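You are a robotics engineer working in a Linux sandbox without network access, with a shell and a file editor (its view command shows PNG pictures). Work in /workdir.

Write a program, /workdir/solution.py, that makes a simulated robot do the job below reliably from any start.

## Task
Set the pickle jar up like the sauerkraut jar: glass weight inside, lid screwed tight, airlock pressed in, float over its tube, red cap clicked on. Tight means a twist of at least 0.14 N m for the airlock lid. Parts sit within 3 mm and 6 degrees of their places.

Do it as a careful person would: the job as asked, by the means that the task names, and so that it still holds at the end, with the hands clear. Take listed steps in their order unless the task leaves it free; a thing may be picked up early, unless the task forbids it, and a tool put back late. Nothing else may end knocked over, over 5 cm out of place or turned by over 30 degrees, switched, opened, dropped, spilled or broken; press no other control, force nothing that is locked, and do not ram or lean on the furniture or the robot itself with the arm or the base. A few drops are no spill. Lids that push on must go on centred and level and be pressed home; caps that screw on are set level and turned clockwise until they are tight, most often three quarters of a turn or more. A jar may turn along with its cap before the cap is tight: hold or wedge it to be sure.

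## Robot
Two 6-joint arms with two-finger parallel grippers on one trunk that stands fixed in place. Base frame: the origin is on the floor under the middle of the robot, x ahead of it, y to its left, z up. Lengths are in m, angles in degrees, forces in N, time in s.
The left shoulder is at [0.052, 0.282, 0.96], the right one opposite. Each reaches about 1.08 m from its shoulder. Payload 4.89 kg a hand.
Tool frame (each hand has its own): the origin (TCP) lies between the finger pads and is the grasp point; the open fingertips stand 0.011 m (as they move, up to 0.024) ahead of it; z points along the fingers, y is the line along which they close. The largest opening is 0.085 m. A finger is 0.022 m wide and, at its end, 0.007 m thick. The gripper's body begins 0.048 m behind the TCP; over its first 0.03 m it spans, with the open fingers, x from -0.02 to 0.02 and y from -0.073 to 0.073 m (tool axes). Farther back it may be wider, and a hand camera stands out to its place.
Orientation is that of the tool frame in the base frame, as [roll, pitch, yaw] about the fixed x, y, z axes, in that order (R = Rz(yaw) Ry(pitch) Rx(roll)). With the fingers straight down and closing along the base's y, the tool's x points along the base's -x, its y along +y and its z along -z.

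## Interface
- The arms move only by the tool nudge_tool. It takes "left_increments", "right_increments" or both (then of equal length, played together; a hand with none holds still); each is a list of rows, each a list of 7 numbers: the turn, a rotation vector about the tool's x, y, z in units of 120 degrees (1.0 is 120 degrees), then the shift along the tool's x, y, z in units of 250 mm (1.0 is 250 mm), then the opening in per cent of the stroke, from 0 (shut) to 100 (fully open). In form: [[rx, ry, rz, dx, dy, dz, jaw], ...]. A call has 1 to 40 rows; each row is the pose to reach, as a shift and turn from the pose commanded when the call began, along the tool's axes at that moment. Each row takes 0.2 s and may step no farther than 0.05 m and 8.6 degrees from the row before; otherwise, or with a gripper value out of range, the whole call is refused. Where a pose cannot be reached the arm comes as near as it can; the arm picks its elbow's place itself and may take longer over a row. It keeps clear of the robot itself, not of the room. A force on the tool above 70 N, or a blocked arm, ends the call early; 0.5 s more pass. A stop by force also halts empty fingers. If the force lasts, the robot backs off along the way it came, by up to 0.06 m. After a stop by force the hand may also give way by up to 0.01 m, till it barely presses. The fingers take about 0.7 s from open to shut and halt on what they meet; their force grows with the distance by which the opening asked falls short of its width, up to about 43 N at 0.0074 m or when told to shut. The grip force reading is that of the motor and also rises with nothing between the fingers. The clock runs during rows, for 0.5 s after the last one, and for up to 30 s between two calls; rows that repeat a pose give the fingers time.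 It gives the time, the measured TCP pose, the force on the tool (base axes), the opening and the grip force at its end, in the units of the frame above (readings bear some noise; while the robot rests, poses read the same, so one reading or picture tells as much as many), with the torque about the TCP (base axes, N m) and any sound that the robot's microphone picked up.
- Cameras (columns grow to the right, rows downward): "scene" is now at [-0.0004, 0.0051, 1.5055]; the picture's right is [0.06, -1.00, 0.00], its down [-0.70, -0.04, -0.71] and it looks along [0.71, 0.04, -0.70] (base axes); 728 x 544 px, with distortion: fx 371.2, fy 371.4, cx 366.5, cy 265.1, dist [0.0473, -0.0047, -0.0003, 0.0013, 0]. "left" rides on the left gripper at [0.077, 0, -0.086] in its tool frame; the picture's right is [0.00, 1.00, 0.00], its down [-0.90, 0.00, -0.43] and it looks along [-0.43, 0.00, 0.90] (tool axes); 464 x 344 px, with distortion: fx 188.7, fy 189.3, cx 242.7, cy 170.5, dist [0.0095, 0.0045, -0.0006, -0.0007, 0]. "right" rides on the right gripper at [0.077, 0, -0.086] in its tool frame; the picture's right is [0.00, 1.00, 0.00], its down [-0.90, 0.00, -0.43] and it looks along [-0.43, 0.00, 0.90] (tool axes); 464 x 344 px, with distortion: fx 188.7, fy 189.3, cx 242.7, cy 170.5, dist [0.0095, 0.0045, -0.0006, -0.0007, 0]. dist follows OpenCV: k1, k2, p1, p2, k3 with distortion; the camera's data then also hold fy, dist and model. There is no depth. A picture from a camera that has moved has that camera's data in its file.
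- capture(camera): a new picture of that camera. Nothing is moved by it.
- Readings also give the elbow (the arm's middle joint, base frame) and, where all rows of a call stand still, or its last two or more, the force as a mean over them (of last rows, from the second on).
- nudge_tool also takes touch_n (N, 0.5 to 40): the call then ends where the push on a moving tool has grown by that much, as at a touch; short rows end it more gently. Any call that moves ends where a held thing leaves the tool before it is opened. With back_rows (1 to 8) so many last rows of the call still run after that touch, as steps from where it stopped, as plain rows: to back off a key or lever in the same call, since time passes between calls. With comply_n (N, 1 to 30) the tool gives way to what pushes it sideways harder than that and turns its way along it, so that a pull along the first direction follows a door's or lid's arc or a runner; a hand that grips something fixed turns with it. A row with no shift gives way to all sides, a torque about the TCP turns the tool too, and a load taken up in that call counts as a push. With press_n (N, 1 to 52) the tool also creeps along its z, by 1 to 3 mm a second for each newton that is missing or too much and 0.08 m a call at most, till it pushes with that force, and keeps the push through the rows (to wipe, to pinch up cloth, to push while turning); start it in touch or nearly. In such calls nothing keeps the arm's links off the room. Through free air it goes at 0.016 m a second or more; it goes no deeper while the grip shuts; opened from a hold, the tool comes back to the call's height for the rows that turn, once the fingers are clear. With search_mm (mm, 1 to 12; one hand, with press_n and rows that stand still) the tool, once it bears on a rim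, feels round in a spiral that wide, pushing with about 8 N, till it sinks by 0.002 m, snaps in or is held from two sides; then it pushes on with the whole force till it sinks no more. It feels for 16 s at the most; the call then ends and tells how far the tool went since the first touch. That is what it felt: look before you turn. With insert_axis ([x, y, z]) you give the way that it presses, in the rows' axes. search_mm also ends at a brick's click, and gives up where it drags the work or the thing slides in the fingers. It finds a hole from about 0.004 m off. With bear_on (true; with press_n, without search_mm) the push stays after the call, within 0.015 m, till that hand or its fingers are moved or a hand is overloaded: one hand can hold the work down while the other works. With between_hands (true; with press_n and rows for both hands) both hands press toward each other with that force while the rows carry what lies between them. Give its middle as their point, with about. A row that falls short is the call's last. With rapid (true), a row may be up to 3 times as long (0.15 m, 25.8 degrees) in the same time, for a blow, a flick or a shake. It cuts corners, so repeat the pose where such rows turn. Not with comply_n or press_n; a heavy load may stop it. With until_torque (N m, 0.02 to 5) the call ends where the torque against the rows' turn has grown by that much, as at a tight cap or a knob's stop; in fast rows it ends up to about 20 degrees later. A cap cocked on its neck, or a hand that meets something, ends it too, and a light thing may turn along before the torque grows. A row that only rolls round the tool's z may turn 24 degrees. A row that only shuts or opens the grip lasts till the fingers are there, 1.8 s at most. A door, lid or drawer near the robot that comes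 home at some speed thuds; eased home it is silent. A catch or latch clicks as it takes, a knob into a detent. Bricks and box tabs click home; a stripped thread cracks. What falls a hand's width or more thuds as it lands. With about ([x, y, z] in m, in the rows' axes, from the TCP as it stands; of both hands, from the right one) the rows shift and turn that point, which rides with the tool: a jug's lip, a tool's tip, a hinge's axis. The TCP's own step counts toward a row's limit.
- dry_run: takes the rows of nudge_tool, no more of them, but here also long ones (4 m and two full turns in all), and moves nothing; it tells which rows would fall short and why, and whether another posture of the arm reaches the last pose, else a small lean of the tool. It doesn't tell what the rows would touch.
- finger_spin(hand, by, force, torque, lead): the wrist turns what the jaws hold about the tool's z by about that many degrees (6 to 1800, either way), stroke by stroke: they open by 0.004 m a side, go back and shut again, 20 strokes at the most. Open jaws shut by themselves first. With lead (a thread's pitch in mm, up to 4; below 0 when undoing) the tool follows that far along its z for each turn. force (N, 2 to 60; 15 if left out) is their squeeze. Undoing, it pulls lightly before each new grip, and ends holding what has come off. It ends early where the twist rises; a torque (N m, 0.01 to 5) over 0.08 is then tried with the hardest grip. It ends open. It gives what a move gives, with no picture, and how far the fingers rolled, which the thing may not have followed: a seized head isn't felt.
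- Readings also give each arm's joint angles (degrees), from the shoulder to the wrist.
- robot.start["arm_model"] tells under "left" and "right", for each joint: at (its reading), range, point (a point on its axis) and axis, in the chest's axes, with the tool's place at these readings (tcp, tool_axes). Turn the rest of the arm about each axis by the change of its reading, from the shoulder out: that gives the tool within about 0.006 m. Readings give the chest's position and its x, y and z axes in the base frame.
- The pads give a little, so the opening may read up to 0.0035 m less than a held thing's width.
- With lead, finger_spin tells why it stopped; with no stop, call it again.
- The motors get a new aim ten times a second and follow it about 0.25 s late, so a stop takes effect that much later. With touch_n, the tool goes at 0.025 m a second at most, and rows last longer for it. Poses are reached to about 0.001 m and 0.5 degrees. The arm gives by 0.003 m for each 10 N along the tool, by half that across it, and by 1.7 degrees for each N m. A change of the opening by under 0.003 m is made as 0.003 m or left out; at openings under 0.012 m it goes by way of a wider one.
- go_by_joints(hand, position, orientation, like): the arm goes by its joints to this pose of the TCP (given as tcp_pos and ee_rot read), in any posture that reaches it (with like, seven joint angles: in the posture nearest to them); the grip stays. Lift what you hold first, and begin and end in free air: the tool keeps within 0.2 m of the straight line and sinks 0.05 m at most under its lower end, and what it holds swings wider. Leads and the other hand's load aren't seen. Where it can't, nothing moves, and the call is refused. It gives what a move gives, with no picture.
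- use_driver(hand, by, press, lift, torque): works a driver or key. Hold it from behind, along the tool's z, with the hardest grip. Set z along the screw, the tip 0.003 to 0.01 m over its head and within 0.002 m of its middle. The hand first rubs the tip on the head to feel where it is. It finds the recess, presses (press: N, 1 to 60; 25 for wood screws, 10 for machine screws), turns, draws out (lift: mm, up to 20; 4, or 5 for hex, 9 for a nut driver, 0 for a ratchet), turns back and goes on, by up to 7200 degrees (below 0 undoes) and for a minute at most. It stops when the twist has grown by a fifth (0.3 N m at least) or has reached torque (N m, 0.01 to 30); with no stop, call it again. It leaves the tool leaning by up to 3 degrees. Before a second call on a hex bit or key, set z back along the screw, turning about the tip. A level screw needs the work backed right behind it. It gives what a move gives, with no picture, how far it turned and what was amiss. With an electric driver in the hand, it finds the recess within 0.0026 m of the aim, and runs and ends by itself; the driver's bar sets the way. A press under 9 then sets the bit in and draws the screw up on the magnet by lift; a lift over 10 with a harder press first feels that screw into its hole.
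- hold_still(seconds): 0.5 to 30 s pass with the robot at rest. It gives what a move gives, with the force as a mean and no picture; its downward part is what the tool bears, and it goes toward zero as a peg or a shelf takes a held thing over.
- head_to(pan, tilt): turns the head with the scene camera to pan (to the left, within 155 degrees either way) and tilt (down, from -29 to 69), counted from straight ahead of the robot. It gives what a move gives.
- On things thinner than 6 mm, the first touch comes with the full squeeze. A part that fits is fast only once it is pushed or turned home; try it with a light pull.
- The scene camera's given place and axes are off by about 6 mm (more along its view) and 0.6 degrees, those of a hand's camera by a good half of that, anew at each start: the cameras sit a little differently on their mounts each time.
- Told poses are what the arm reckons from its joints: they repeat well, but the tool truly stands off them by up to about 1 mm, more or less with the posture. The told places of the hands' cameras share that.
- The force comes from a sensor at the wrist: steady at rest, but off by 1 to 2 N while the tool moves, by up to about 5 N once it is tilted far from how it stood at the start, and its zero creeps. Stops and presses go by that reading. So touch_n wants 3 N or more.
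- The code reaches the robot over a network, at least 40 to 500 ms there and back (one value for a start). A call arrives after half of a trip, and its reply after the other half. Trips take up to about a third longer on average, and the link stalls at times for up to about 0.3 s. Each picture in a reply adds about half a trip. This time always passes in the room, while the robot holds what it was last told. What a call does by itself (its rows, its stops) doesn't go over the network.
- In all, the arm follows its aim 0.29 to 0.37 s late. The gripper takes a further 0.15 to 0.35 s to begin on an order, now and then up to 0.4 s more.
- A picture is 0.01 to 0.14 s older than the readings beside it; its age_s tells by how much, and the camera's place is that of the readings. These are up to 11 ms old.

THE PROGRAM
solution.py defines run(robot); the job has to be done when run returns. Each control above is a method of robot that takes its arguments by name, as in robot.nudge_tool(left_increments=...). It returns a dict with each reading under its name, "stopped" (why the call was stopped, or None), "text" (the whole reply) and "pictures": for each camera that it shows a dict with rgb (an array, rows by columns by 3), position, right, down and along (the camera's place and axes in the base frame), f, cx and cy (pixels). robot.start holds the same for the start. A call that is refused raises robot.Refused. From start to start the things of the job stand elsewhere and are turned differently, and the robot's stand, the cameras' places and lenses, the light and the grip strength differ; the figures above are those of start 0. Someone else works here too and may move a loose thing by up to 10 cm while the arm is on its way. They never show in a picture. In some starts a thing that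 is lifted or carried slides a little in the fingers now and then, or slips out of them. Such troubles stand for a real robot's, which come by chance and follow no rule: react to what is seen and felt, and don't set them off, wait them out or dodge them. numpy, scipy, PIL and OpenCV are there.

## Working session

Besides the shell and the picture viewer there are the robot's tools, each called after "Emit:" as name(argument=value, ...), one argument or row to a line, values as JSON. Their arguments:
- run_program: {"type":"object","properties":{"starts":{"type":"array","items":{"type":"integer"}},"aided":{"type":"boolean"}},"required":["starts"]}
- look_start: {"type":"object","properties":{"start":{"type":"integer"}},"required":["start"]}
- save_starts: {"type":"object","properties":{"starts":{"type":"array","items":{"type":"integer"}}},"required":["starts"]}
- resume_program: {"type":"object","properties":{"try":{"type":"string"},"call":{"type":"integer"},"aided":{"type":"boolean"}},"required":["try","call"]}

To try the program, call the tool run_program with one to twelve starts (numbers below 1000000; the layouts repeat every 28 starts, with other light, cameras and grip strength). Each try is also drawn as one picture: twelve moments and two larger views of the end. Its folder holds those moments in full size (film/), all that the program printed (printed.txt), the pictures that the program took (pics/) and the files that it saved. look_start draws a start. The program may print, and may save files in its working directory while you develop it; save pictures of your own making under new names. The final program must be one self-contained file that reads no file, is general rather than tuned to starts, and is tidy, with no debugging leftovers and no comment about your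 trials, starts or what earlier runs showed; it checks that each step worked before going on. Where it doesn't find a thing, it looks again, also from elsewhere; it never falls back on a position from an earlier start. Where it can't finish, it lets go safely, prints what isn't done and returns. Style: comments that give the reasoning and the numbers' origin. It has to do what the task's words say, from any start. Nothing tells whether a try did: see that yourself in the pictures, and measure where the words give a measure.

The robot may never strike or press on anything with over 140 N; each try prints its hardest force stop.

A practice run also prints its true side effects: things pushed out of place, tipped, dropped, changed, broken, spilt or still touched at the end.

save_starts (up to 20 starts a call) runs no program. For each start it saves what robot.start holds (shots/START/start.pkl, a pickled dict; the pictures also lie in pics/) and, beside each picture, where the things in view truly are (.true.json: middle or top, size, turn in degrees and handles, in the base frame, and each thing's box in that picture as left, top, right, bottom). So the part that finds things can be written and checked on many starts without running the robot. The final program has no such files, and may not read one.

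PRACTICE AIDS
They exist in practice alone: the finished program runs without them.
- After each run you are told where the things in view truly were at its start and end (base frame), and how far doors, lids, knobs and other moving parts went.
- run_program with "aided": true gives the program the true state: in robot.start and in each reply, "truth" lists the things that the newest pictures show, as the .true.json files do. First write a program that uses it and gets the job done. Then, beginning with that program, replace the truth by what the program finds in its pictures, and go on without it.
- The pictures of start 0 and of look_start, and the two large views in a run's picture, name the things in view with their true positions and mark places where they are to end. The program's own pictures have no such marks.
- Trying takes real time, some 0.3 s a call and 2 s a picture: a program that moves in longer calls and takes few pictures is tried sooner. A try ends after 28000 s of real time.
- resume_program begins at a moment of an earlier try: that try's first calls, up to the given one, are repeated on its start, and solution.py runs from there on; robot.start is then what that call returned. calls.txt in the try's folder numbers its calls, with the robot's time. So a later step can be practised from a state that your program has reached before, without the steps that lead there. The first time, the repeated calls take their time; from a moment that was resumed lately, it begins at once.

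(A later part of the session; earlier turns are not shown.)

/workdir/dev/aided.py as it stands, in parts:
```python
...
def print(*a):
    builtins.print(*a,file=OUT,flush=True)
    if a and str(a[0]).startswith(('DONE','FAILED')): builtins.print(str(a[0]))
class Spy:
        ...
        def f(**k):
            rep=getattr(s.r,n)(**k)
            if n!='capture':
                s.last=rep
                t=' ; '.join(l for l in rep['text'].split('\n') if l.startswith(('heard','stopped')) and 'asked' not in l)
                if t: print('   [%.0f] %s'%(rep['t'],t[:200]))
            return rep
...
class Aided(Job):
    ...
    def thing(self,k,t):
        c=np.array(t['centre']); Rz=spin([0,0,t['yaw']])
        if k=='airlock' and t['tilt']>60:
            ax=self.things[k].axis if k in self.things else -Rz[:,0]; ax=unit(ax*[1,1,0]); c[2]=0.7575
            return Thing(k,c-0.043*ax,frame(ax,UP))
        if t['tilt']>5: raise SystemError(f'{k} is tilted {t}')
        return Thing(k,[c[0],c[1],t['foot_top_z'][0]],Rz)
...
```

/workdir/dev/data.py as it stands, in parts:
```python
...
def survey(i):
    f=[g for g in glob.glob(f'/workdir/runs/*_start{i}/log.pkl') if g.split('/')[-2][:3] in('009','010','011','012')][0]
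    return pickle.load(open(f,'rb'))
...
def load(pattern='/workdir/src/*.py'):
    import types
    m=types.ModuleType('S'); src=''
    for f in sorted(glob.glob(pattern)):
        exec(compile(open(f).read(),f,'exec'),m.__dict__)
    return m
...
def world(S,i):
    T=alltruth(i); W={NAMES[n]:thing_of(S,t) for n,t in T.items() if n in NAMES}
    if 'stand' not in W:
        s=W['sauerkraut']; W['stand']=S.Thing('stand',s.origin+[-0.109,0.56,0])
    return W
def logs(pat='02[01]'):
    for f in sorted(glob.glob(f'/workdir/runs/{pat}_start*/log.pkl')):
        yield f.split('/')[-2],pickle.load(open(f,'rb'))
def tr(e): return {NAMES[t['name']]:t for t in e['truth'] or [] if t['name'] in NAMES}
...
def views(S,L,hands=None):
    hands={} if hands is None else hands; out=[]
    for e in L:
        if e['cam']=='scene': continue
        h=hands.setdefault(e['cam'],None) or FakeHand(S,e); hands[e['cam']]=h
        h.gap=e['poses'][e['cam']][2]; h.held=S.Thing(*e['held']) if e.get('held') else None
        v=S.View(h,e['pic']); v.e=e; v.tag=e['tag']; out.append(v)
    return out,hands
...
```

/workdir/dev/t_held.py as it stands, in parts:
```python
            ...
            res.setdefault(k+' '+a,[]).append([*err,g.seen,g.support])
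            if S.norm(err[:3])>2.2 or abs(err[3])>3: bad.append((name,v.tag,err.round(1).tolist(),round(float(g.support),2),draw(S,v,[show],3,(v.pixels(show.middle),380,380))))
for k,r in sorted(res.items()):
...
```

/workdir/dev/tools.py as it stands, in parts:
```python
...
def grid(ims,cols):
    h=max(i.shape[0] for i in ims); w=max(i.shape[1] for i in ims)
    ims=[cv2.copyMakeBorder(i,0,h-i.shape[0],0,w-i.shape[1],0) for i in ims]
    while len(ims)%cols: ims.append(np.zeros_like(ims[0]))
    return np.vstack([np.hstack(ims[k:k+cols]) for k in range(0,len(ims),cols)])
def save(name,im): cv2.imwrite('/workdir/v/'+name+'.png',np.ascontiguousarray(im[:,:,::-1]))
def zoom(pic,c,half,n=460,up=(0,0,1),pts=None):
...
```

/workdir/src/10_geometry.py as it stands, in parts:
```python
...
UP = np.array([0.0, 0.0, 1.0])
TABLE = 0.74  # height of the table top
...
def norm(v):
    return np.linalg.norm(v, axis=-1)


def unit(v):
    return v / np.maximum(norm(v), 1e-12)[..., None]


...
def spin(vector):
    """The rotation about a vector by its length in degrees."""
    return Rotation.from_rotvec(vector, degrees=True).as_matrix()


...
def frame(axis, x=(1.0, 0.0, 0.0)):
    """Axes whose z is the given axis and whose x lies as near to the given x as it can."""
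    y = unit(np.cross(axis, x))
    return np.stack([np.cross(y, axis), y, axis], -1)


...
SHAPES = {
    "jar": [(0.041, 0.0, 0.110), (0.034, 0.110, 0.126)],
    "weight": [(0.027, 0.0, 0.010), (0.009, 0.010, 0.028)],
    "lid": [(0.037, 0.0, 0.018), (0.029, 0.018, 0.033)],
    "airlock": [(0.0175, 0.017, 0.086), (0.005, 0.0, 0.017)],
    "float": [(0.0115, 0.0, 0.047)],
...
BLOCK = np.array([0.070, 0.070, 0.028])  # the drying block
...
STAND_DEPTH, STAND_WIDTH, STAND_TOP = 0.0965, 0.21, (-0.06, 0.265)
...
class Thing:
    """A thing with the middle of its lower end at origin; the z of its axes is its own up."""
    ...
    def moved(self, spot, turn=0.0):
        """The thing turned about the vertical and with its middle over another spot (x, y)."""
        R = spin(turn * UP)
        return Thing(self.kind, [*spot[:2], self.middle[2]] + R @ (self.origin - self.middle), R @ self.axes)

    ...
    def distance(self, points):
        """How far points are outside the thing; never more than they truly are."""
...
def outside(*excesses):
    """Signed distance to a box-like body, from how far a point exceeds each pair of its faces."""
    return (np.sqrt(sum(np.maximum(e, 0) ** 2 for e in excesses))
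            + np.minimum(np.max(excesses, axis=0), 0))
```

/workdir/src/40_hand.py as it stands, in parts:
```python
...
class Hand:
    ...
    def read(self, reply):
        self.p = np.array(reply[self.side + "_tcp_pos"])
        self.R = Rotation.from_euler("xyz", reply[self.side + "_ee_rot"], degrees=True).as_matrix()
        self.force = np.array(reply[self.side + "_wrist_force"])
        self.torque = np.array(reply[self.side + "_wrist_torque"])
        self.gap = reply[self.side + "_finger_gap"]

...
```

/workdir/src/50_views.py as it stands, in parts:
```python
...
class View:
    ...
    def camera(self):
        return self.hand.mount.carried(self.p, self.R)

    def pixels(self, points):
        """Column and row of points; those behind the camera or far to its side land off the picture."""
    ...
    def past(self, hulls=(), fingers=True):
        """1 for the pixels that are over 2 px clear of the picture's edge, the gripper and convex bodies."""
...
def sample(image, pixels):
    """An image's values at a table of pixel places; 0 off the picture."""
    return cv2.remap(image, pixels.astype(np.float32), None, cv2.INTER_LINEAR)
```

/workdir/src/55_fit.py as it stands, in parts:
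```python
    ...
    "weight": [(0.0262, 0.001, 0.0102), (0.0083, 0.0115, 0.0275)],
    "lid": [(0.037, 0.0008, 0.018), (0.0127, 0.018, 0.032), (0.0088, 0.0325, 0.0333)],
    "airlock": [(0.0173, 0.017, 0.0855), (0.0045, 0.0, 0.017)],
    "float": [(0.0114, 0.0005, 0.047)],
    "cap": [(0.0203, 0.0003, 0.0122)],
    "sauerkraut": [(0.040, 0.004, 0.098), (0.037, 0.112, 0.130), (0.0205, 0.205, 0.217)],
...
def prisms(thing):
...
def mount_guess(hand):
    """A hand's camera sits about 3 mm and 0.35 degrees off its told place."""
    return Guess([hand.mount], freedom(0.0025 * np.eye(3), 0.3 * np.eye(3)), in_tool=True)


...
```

View /workdir/v/a.png

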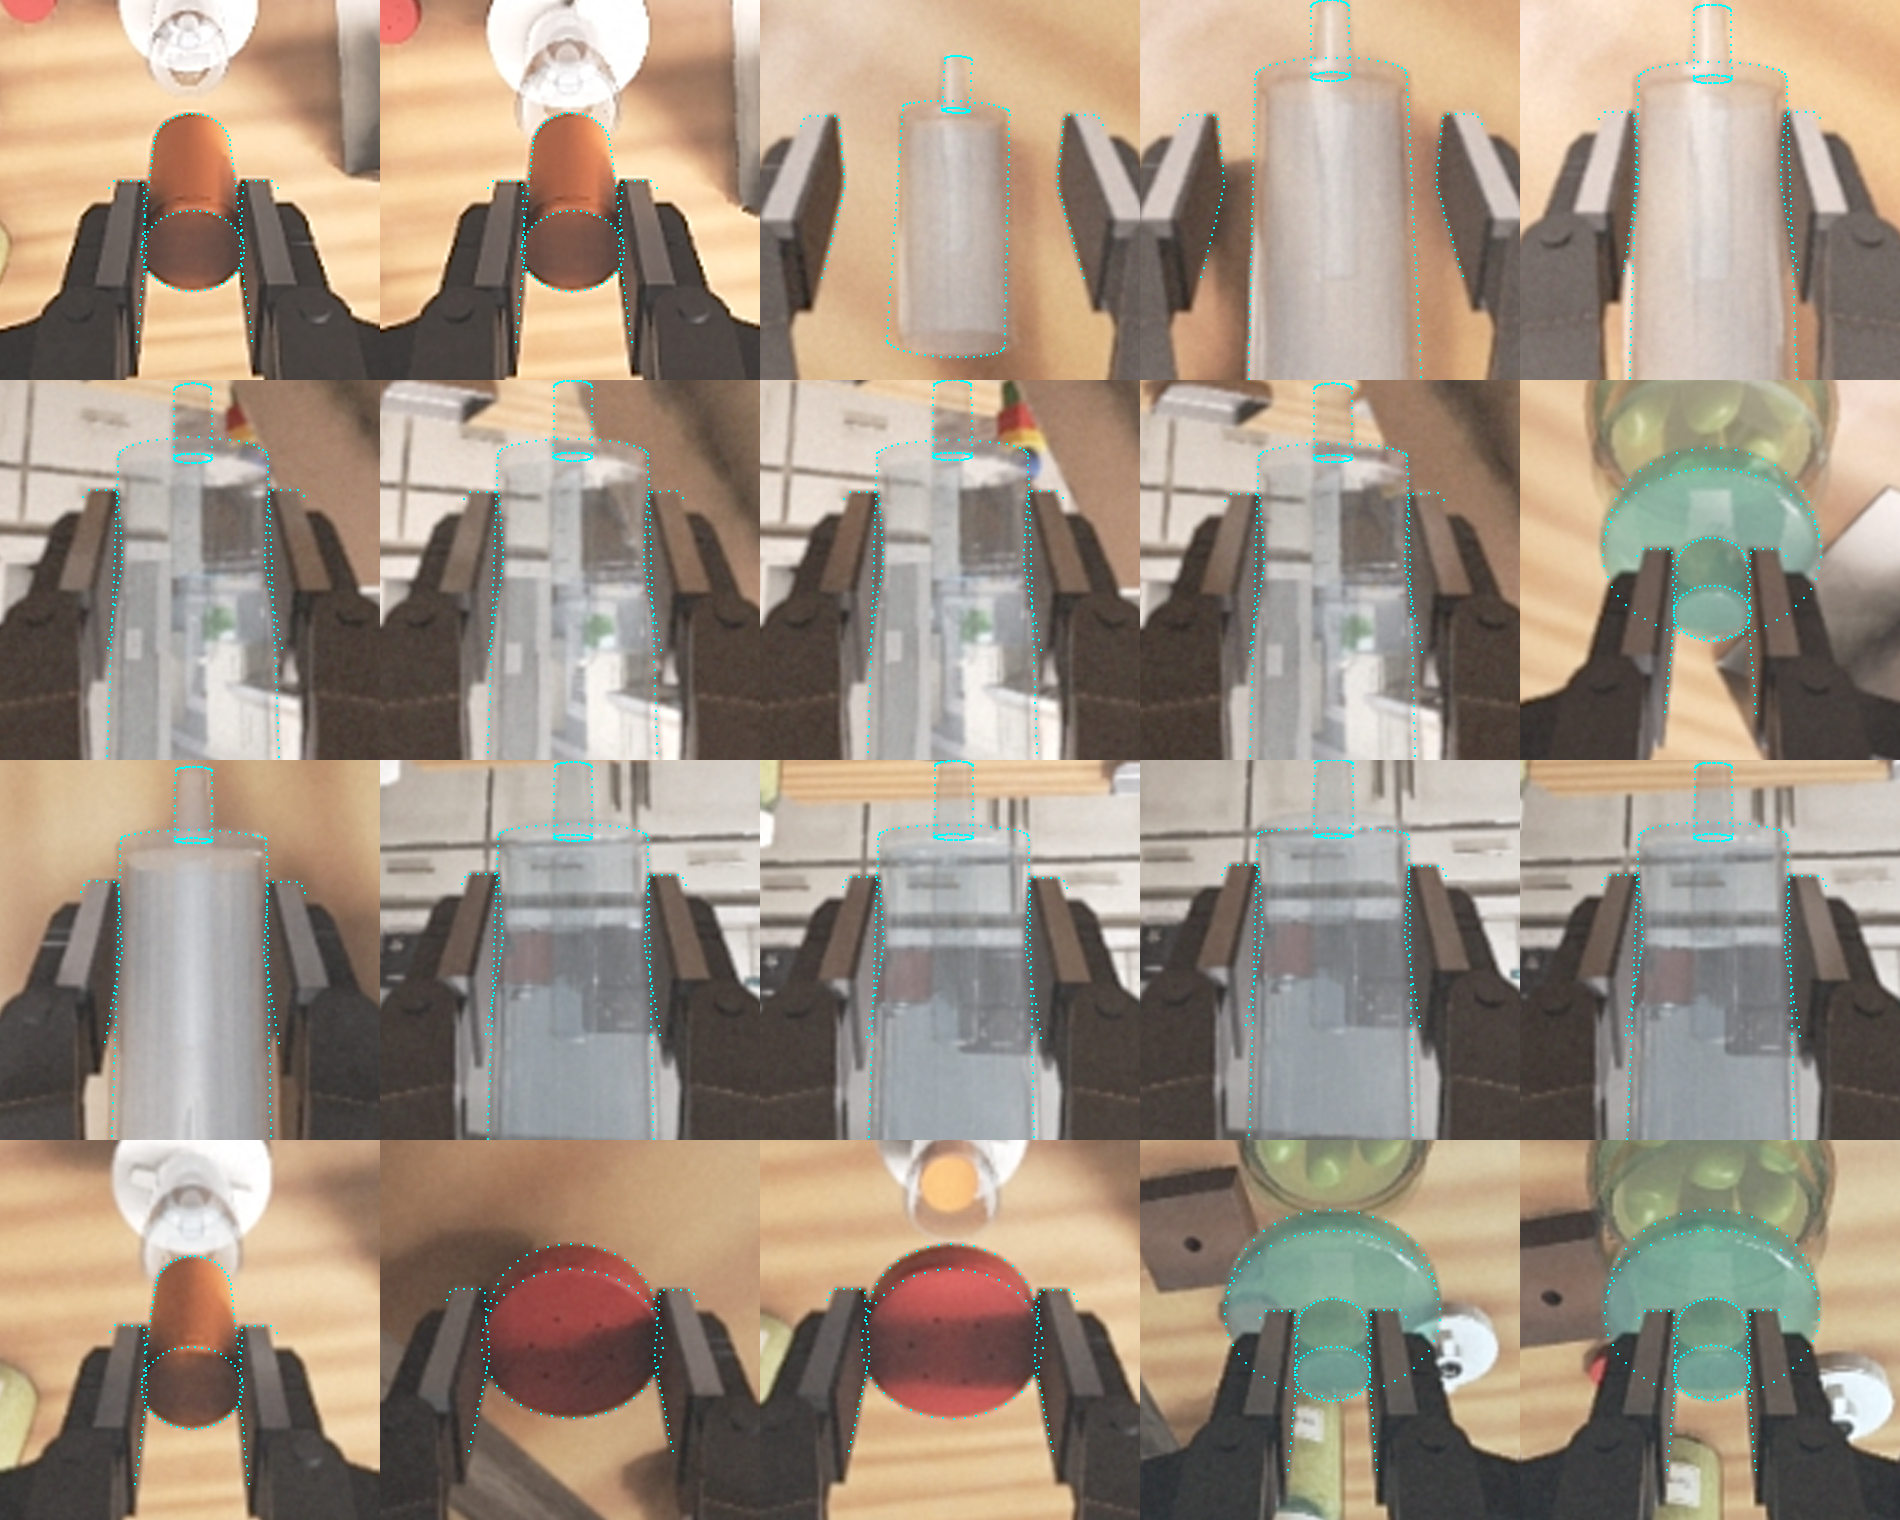

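```bash
cd /workdir && cat > /tmp/a.py <<'E'
import sys,time; sys.path.insert(0,'/workdir/dev')
from data import *
import scipy.ndimage as nd
S=load(); acc={}; ims=[]
rs=np.arange(0.0,0.022,0.00025); zs=np.arange(-0.006,0.092,0.00025); t=np.radians(np.arange(-60,61,10))
for name,L in logs():
    V,H=views(S,L)
    for side,h in H.items():
        W=[v for v in V if v.hand is h]; E=[v for v in W if not v.e['held']]
        if len(E)<2: continue
        S.fit(E[:4],[S.mount_guess(h)])
        for v in W:
            if v.tag not in('at airlock','before airlock'): continue
            th=S.Thing('airlock',*v.e['things']['airlock']).moved(tr(v.e)['airlock']['centre'])
            free=v.past(); gx=cv2.Sobel(v.rgb,-1,1,0)/8@S.CONTRAST.astype(np.float32); gy=cv2.Sobel(v.rgb,-1,0,1)/8@S.CONTRAST.astype(np.float32); lum=cv2.blur(v.rgb.mean(2),(11,11))+40
            w=v.camera.origin-th.origin; lev=w@th.axis; w=S.unit(w-lev*th.axis); s=np.cross(th.axis,w)
            if v.tag.startswith('at'): ims.append((lev,zoom(dict(v.lens,position=v.camera.origin,right=v.camera.axes[:,0],down=v.camera.axes[:,1],along=v.camera.axes[:,2]),th.middle,0.055,300,up=th.axis)))
            for half,sg in (('near',1),('far',-1),('side',0)):
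                rad=sg*np.cos(t)[:,None]*w+np.sin(t)[:,None]*s; tan=np.cross(th.axis,rad)
                if not sg: rad=np.array([s,-s]); tan=np.array([th.axis]*2)
                P=th.origin+(rs[None,:,None,None]*rad+zs[:,None,None,None]*th.axis).reshape(len(zs),-1,3)
                uv=v.pixels(P); al=S.unit(v.pixels(P+1e-5*np.tile(tan,(len(rs),1)))-uv)
                e=S.norm(S.sample(gx,uv)*al[...,1:]-S.sample(gy,uv)*al[...,:1])/(S.sample(lum,uv)+1); f=S.sample(free,uv)
                e=e/(e+0.06); a=acc.setdefault(half,[0,0]); a[0]=a[0]+(e*f).reshape(len(zs),len(rs),-1).sum(2); a[1]=a[1]+f.reshape(len(zs),len(rs),-1).sum(2)
col=[]
for half in acc:
    a=acc[half][0]/(acc[half][1]+1)
    pk=np.argwhere((a==nd.maximum_filter(a,9))&(a>0.2)); pk=sorted(pk,key=lambda p:-a[tuple(p)])[:8]
    print(half,[(float(round(rs[j]*1e3,2)),float(-6+i*.25),float(round(a[i,j],2))) for i,j in pk])
    im=cv2.applyColorMap(np.clip(a[::-1]*600,0,255).astype(np.uint8),cv2.COLORMAP_JET)[...,::-1]; col.append(cv2.resize(im,(200,900)))
ims.sort(key=lambda x:x[0]); print(np.round([x[0] for x in ims],2))
save('a',np.hstack(col+[grid([x[1] for x in ims[::3]][:12],4)]))
E
python3 /tmp/a.py
```

```text
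near [(1.75, 0.25, 0.31), (16.75, 85.75, 0.31), (17.25, 18.5, 0.29), (3.0, 21.75, 0.28), (17.0, 22.5, 0.26), (1.75, 17.5, 0.22), (6.0, 16.75, 0.22)]
far [(0.0, 0.0, 0.29), (0.0, 22.0, 0.27), (16.0, 86.0, 0.27), (15.25, 22.25, 0.23), (1.0, 18.75, 0.22), (16.25, 18.25, 0.21)]
side [(14.25, 45.25, 0.37), (15.0, 47.75, 0.37), (14.5, 41.5, 0.37), (2.75, 4.75, 0.37), (15.0, 30.5, 0.37), (3.0, 8.75, 0.37), (15.0, 54.25, 0.36), (15.0, 56.5, 0.36)]
[-0.14 -0.06 -0.05 -0.05 -0.05 -0.01 -0.01 -0.   -0.    0.01  0.01  0.02  0.02  0.02  0.04  0.04  0.04  0.04  0.04  0.05  0.05  0.05  0.05  0.05  0.08  0.08  0.08  0.1   0.1   0.1   0.1   0.16  0.2
  0.21]
```

View /workdir/v/a.png

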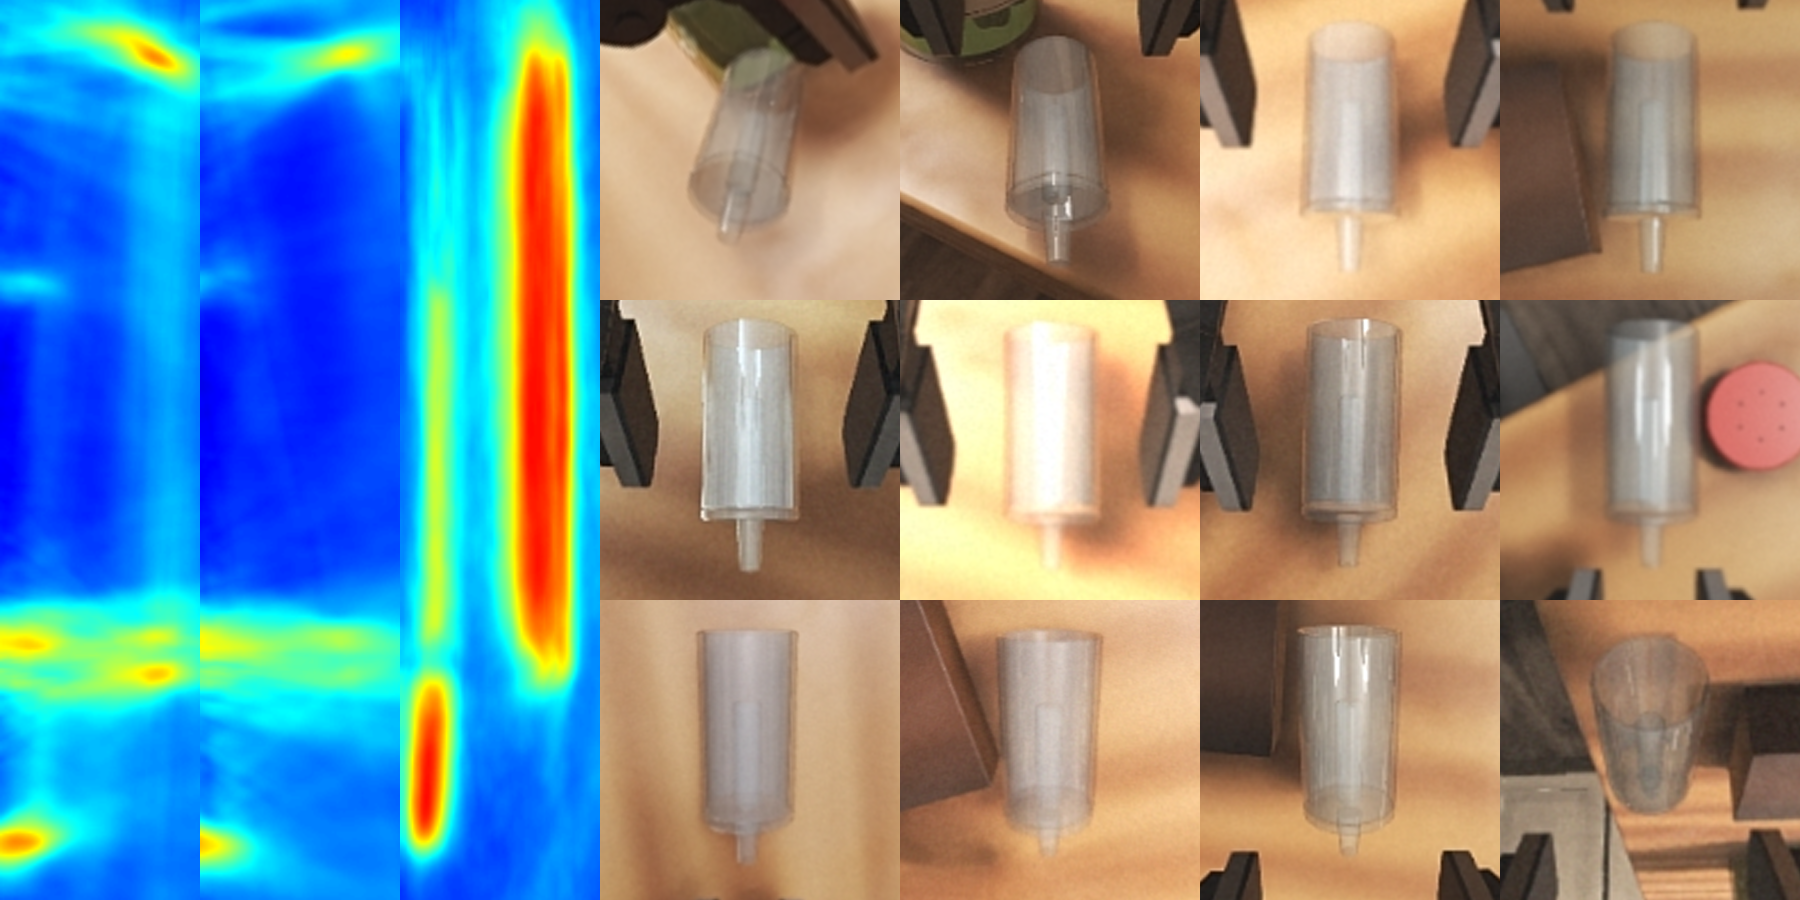

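```bash
cd /workdir && python3 - <<'E'
s=open('src/55_fit.py').read()
s=s.replace('"airlock": [(0.0173, 0.017, 0.0855), (0.0045, 0.0, 0.017)],','"airlock": [(0.0173, 0.0183, 0.0858), (0.015, 0.022, 0.0858), (0.003, 0.0, 0.018), (0.004, 0.022, 0.061)],')
s=s.replace('"float": [(0.0114, 0.0005, 0.047)]','"float": [(0.01125, 0.0005, 0.047)]').replace('"cap": [(0.0203, 0.0003, 0.0122)]','"cap": [(0.0202, 0.0003, 0.0122)]').replace("(0.037, 0.0008, 0.018)","(0.0368, 0.0008, 0.018)")
open('src/55_fit.py','w').write(s)
s=open('dev/t_held.py').read()
s=s.replace("if S.norm(err[:3])>2.2 or abs(err[3])>3:","if k=='airlock' and (S.norm(err[:3])>2.5 or abs(err[3])>3):")
open('dev/t_held.py','w').write(s)
E
python3 dev/t_held.py
```

```text
airlock at      n=34 mean [  0.09  -0.     0.    -1.02 268.74   0.4 ] sd [1.02 0.94 0.   2.28] min [194.1    0.29]
airlock before  n=24 mean [  0.3    0.01   0.    -0.79 339.33   0.41] sd [1.43 0.76 0.   2.11] min [190.37   0.29]
airlock held    n=24 mean [  0.56  -0.07  -1.47   0.05 271.55   0.38] sd [0.99 0.95 1.5  1.17] min [145.02   0.24]
airlock high    n=18 mean [  0.16  -0.22  -0.07   0.76 225.15   0.32] sd [1.52 0.75 1.33 1.04] min [145.06   0.19]
airlock over    n=18 mean [  0.9   -0.3    0.03   0.94 230.78   0.34] sd [2.2  0.86 1.61 1.45] min [148.03   0.21]
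cap held        n=13 mean [-0.26 -0.03  0.04  1.04 62.89  0.77] sd [0.99 0.48 0.92 0.5 ] min [58.61  0.61]
cap high        n=13 mean [ 0.27 -0.38 -0.42  1.01 62.74  0.82] sd [0.61 0.47 0.84 0.66] min [59.39  0.75]
cap over        n=13 mean [ 0.3  -0.28 -0.38  0.8  62.73  0.81] sd [0.53 0.56 0.66 0.72] min [57.87  0.74]
float held      n=14 mean [ 0.32 -0.33 -0.85  0.66 54.61  0.8 ] sd [0.5  0.33 0.72 0.42] min [45.66  0.71]
float high      n=13 mean [ 0.71 -0.33 -1.11  0.93 54.03  0.79] sd [0.75 0.21 0.67 0.39] min [45.01  0.72]
float over      n=13 mean [ 0.84 -0.14 -0.91  0.67 54.2   0.81] sd [0.81 0.43 0.59 0.76] min [45.4   0.76]
lid held        n=17 mean [ -0.14  -0.1   -0.49   0.29 264.95   0.67] sd [0.48 0.55 0.49 0.32] min [198.44   0.59]
lid high        n=17 mean [ -0.22  -0.18  -0.28   0.21 265.26   0.66] sd [0.56 0.54 0.5  0.38] min [199.52   0.6 ]
lid over        n=17 mean [  0.    -0.08  -0.45   0.28 265.45   0.66] sd [0.56 0.57 0.41 0.31] min [197.74   0.59]
weight held     n=17 mean [  0.39  -0.07  -0.31   2.09 107.89   0.63] sd [0.58 0.39 0.56 0.85] min [102.5    0.54]
weight high     n=18 mean [  0.36  -0.19  -0.11   2.58 108.23   0.61] sd [0.9  0.43 0.87 1.26] min [102.11   0.42]
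weight over     n=18 mean [  0.39  -0.28  -0.13   2.79 108.44   0.57] sd [0.66 0.38 0.36 1.7 ] min [102.11   0.42]
29 [('020_start13', 'before airlock', [2.1, 1.7, 0.0, -0.1], 0.4), ('020_start13', 'held airlock', [1.0, 2.1, -3.5, 0.0], 0.35), ('020_start13', 'over airlock', [1.9, -2.0, -0.8, 1.7], 0.29), ('020_start15', 'held airlock', [0.5, -0.8, -3.2, 0.5], 0.43), ('020_start15', 'high airlock', [2.7, -0.0, 0.1, 1.0], 0.3), ('020_start15', 'over airlock', [1.5, -0.6, 1.8, 5.7], 0.31), ('020_start15', 'high airlock', [3.9, 0.3, 0.1, 1.4], 0.29), ('020_start15', 'over airlock', [4.7, -1.0, 2.2, 2.6], 0.31), ('020_start22', 'over airlock', [-2.9, 0.3, -0.7, 0.8], 0.33), ('020_start6', 'held airlock', [1.2, 0.4, -2.3, -1.9], 0.38), ('020_start6', 'over airlock', [0.6, 0.1, -3.3, -0.1], 0.37), ('021_start1', 'at airlock', [3.6, -0.7, 0.0, -0.7], 0.42), ('021_start1', 'before airlock', [3.3, -0.4, 0.0, -0.0], 0.41), ('021_start1', 'held airlock', [3.1, 0.2, -5.8, -0.1], 0.43), ('021_start1', 'high airlock', [-1.4, -0.3, -4.4, 1.0], 0.38), ('021_start14', 'held airlock', [-0.3, 0.4, -4.6, 2.7], 0.3), ('021_start14', 'over airlock', [3.1, 0.6, 3.0, 1.6], 0.24), ('021_start17', 'held airlock', [-0.1, 0.5, -2.5, 0.9], 0.35), ('021_start17', 'over airlock', [-1.7, -1.2, -1.8, 0.6], 0.35), ('021_start19', 'held airlock', [2.9, -2.0, -0.4, 0.4], 0.32)]
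```

View /workdir/v/a.png

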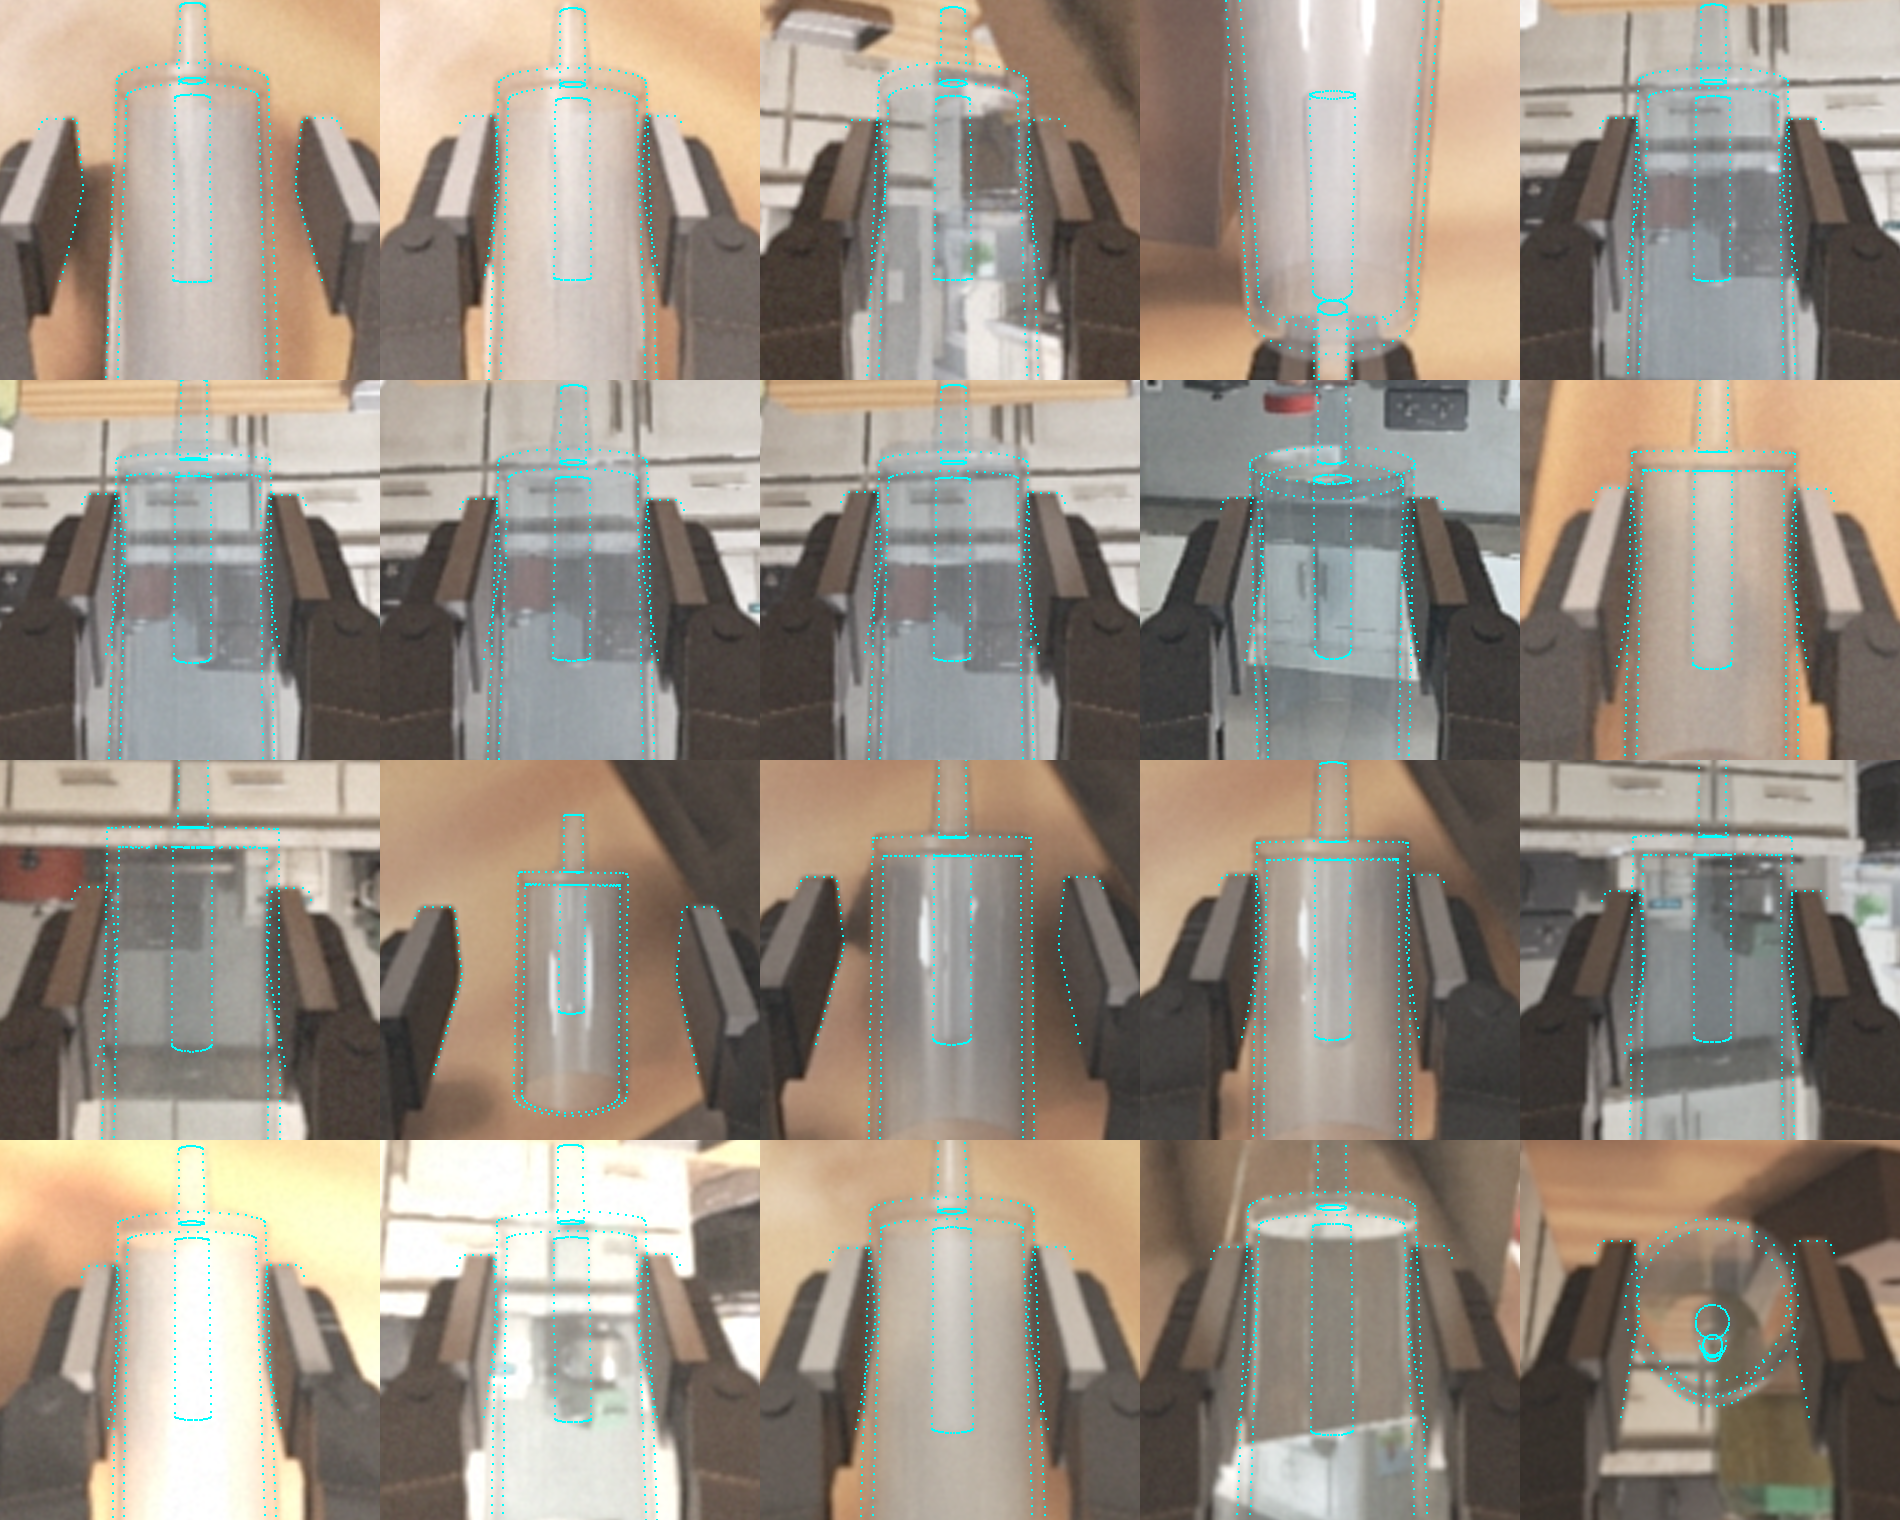

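```bash
cd /workdir && cat > src/60_find.py <<'E'
# ---------------------------------------------------------------- finding things by colour

def ramp(values, none, full):
    return np.clip((values - none) / (full - none), 0, 1)


def colours_of(rgb):
    """How far each pixel has each colour, from 0 to 1.

    Hue and saturation are the direction and length of (log red/green, log green/blue), which
    shadows hardly change. The bounds are drawn round the colours that the things have in
    pictures: wood lies at a hue of 40 to 65 degrees, and gloss moves each colour towards white.
    """
    red, green, blue = np.moveaxis(np.log(rgb + 8), -1, 0)
    hue, saturation = np.degrees(np.arctan2(green - blue, red - green)), np.hypot(red - green, green - blue)
    wood = ramp(hue, 34, 42) * ramp(hue, 76, 66) * ramp(saturation, 0.10, 0.18) * ramp(saturation, 0.68, 0.58)
    light = green - np.log(8 + np.percentile(rgb[..., 1], 90))
    return {
        "wood": wood * ramp(light, -1.2, -0.8),
        "other": 1 - wood,
        "red": ramp(hue, 25, 17) * ramp(hue, -20, -10) * ramp(saturation, 0.12, 0.25),
        "orange": ramp(hue, 18, 26) * ramp(hue, 68, 60) * ramp(saturation, 0.54, 0.68),
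        "olive": ramp(hue, 62, 76) * ramp(hue, 125, 110) * ramp(green - blue, 0.18, 0.28),
        "teal": ramp(hue, 68, 90) * ramp(saturation, 0.05, 0.10) * ramp(green - blue, 0.32, 0.24),
        "white": ramp(saturation, 0.20, 0.10) * ramp(light, -1.0, -0.5),
        "grey": ramp(green - blue, 0.28, 0.12) * ramp(saturation, 0.40, 0.28) * ramp(light, -1.5, -1.0),
        "brown": ramp(hue, 44, 36) * ramp(hue, 10, 18) * ramp(saturation, 0.62, 0.52),
    }


# The colour that each thing shows at some heights over its lowest point.
COLOURS = {
    "stand": [("other", 0.0)],
    "sauerkraut": [("olive", 0.05), ("white", 0.13), ("red", 0.212)],
    "jar": [("olive", 0.02), ("olive", 0.055), ("olive", 0.09)],
    "lid": [("white", 0.016)],
    "cap": [("red", 0.010)],
    "weight": [("teal", 0.007)],
    "float": [("orange", 0.006), ("orange", 0.017), ("orange", 0.04)],
    "block": [("brown", 0.026)],
    "airlock": [("grey", 0.0175)],
}


def poses_on_table(kind):
    """The ways in which a thing can rest on the table, with its middle over the origin."""
    poses = []
    if kind != "airlock":
        headings = {"block": range(0, 90, 10), "stand": range(0, 180, 5)}.get(kind, [0])
        poses += [Thing(kind, TABLE * UP, spin(heading * UP)) for heading in headings]
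    if kind in ("airlock", "float"):
        lying = Thing(kind, (TABLE + SHAPES[kind][0][0]) * UP, frame(np.array([1.0, 0, 0]), UP))
        poses += [lying.moved((0, 0), heading) for heading in range(0, 360, 10)]
    return poses


class Map:
    """A square of the table as the views show it from above."""

    def __init__(self, views, centre, half, cell):
        self.views, self.cell = views, cell
        self.colours = [colours_of(view.rgb) for view in views]
        self.spots = self.grid(half) + [*centre[:2], TABLE]

    def grid(self, half):
        steps = np.arange(-round(half / self.cell), round(half / self.cell) + 1) * self.cell
        return np.stack(np.meshgrid(steps, steps, [0.0], indexing="ij"), -1)[:, :, 0]

    def layer(self, colour, level, things):
        """At a height over each spot: the sum of the colour over the views, and how many views see there."""
        amount = seen = 0
        for view, colours in zip(self.views, self.colours):
            pixels = view.pixels(self.spots + level * UP)
            free = sample(view.past([hull(thing) for thing in things]), pixels)
            amount, seen = amount + free * sample(colours[colour], pixels), seen + free
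        return amount, seen

    def candidates(self, kind, things, allowed):
        """Poses of a thing with their scores, the best first: its colour within it less that round it."""
        layers = [(level, *self.layer(colour, level, things)) for colour, level in COLOURS[kind]]
        poses, scores = poses_on_table(kind), []
        around = self.grid(0.26 if kind == "stand" else 0.06)
        for pose in poses:
            parts = []
            for level, amount, seen in layers:
                away = section(pose, around + (TABLE + level) * UP)
                if away.min() < 0:
                    inside, ring = away < -0.001, (away > 0.003) & (away < 0.012)
                    means = [cv2.filter2D(amount, -1, mask / mask.sum(), borderType=cv2.BORDER_CONSTANT)
                             / (cv2.filter2D(seen, -1, mask / mask.sum(), borderType=cv2.BORDER_CONSTANT) + 0.2) for mask in (inside, ring)]
                    parts.append(means[0] - means[1])
            scores.append(np.mean(parts, 0))
        best, score = np.argmax(scores, 0), np.max(scores, 0) * allowed
        found = []
        for _ in range(3):
            at = np.unravel_index(np.argmax(score), score.shape)
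            found.append((score[at], poses[best[at]].moved(self.spots[at])))
            score[norm(self.spots - self.spots[at]) < 0.03] = 0
        return found

    def table(self):
        """Which spots are on the table: the convex hull of the largest wooden patch."""
        amount, seen = self.layer("wood", 0.0, [])
        wood = cv2.morphologyEx((amount > 0.5 * seen + 0.1).astype(np.uint8), cv2.MORPH_OPEN, np.ones((5, 5)))
        contours = cv2.findContours(wood, cv2.RETR_EXTERNAL, cv2.CHAIN_APPROX_SIMPLE)[0]
        return cv2.fillConvexPoly(0 * wood, cv2.convexHull(max(contours, key=cv2.contourArea)), 1)


def section(thing, points):
    """How far level points are outside a thing's level section."""
    x, y, z = np.moveaxis((points - thing.origin) @ thing.axes, -1, 0)
    if thing.kind in ("block", "stand"):
        half = BLOCK[:2] / 2 if thing.kind == "block" else (STAND_DEPTH, STAND_WIDTH)
        return outside(abs(x) - half[0], abs(y) - half[1])
    if thing.lying:
        return thing.distance(points)
    return np.hypot(x, y) - max([radius for radius, low, high in SHAPES[thing.kind] if low <= z.mean() <= high], default=-1)


def hull(thing):
    """Corners of a convex body round a thing."""
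    corners = [piece.corners for piece in prisms(thing)]
    if thing.kind == "stand":
        corners.append(thing.origin + np.array([(STAND_TOP[0], y, STAND_TOP[1]) for y in (-STAND_WIDTH, STAND_WIDTH)]) @ thing.axes.T)
    return np.concatenate(corners)


E
cat > dev/t_find.py <<'E'
import sys,time; sys.path.insert(0,'/workdir/dev')
from data import *
S=load(); res={}; ims=[]
for i in range(28):
    V,H=views(S,survey(i)); W=world(S,i); t=time.time()
    S.fit(V,[S.mount_guess(h) for h in H.values()])
    M=S.Map(V,(0.8,0.2),0.6,0.004); tab=M.table(); found=[]; line=''
    for k in S.COLOURS:
        C=M.candidates(k,found,cv2.dilate(tab,np.ones((5,5))))
        e=[S.norm((c.middle-W[k].middle)[:2]) for s,c in C]
        res.setdefault(k,[]).append([e[0]*1e3,C[0][0],C[1][0]])
        if e[0]>0.012: line+=f' {k}:{np.round(e,3).tolist()} {[round(float(s),2) for s,_ in C]}'
        found.append(W[k])
    if line: print(i,line)
    if i%5==0 or i==9:
        a,s=M.layer('wood',0,[]); im=np.stack([a/(s+.01)*255,s*60,tab*120],-1).astype(np.uint8); ims.append(im[::-1,::-1])
print(time.time()-t)
for k,r in res.items():
    r=np.array(r); print('%-10s'%k,'err med %.1f max %.1f'%(np.median(r[:,0]),r[:,0].max()),'score min %.2f med %.2f'%(r[:,1].min(),np.median(r[:,1])),'second max %.2f'%r[:,2].max(),'margin min %.2f'%(r[:,1]-r[:,2]).min())
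save('a',grid(ims,7))
E
python3 dev/t_find.py
```

```text
0  block:[0.861, 0.003, 0.542] [0.64, 0.53, 0.44]
1  stand:[0.367, 0.332, 0.346] [0.33, 0.32, 0.31]
2  stand:[0.116, 0.008, 0.176] [0.34, 0.33, 0.32]
3  stand:[0.444, 0.476, 0.454] [0.24, 0.24, 0.22] sauerkraut:[0.014, 0.435, 0.749] [0.23, 0.19, 0.15] airlock:[0.468, 0.492, 0.015] [0.6, 0.59, 0.59]
4  stand:[0.374, 0.4, 0.379] [0.37, 0.37, 0.36] block:[0.535, 0.006, 0.557] [0.66, 0.55, 0.35] airlock:[0.015, 0.745, 0.598] [0.73, 0.55, 0.55]
6  stand:[0.446, 0.133, 0.471] [0.26, 0.22, 0.22] airlock:[0.729, 0.017, 0.724] [0.66, 0.57, 0.54]
7  stand:[0.453, 0.461, 0.446] [0.42, 0.39, 0.36]
8  stand:[0.391, 0.392, 0.361] [0.32, 0.31, 0.3] sauerkraut:[0.246, 0.418, 0.682] [0.18, 0.18, 0.16] block:[0.014, 0.632, 0.018] [0.44, 0.36, 0.31]
9  airlock:[0.756, 0.002, 0.778] [0.69, 0.68, 0.68]
10  stand:[0.22, 0.188, 0.156] [0.28, 0.26, 0.23] sauerkraut:[0.247, 0.014, 0.268] [0.17, 0.13, 0.11]
11  sauerkraut:[0.438, 0.371, 0.013] [0.21, 0.18, 0.16] airlock:[0.663, 0.654, 0.653] [0.63, 0.58, 0.58]
13  stand:[0.416, 0.469, 0.738] [0.31, 0.31, 0.3] block:[0.867, 0.004, 0.571] [0.55, 0.51, 0.4]
14  stand:[0.398, 0.391, 0.443] [0.36, 0.36, 0.35] weight:[0.788, 0.801, 0.762] [0.36, 0.36, 0.35] float:[0.757, 0.706, 0.738] [0.19, 0.16, 0.12] block:[0.536, 0.558, 1.027] [0.45, 0.41, 0.38] airlock:[0.957, 0.604, 0.699] [0.66, 0.57, 0.56]
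15  block:[1.079, 0.005, 1.106] [0.68, 0.47, 0.46]
16  stand:[0.464, 0.506, 0.412] [0.36, 0.35, 0.34]
18  stand:[0.014, 0.155, 0.392] [0.27, 0.23, 0.22] sauerkraut:[0.297, 0.02, 0.303] [0.16, 0.13, 0.11] airlock:[0.52, 0.503, 0.49] [0.62, 0.5, 0.45]
20  block:[1.006, 0.689, 0.975] [0.51, 0.41, 0.41]
21  stand:[0.497, 0.443, 0.424] [0.23, 0.23, 0.23] sauerkraut:[0.406, 0.509, 0.668] [0.18, 0.17, 0.17] airlock:[0.478, 0.004, 0.742] [0.63, 0.58, 0.57]
22  sauerkraut:[0.3, 0.063, 0.015] [0.15, 0.12, 0.12]
24  airlock:[0.012, 0.619, 0.022] [0.75, 0.55, 0.54]
25  stand:[0.303, 0.213, 0.183] [0.24, 0.23, 0.23]
26  stand:[0.507, 0.555, 0.45] [0.3, 0.29, 0.28]
27  sauerkraut:[0.021, 0.012, 0.177] [0.24, 0.17, 0.13]
3.7052435874938965
stand      err med 65.0 max 506.6 score min 0.23 med 0.34 second max 0.51 margin min 0.00
sauerkraut err med 9.5 max 438.2 score min 0.15 med 0.28 second max 0.31 margin min 0.01
jar        err med 2.8 max 8.1 score min 0.37 med 0.47 second max 0.32 margin min 0.15
lid        err med 2.2 max 5.7 score min 0.71 med 0.79 second max 0.58 margin min 0.14
cap        err med 2.2 max 7.2 score min 0.72 med 0.91 second max 0.68 margin min 0.17
weight     err med 2.1 max 788.4 score min 0.17 med 0.74 second max 0.36 margin min 0.00
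float      err med 2.8 max 756.7 score min 0.19 med 0.52 second max 0.42 margin min 0.04
block      err med 6.0 max 1079.4 score min 0.44 med 0.60 second max 0.55 margin min 0.04
airlock    err med 4.1 max 957.3 score min 0.58 med 0.74 second max 0.69 margin min 0.00
```

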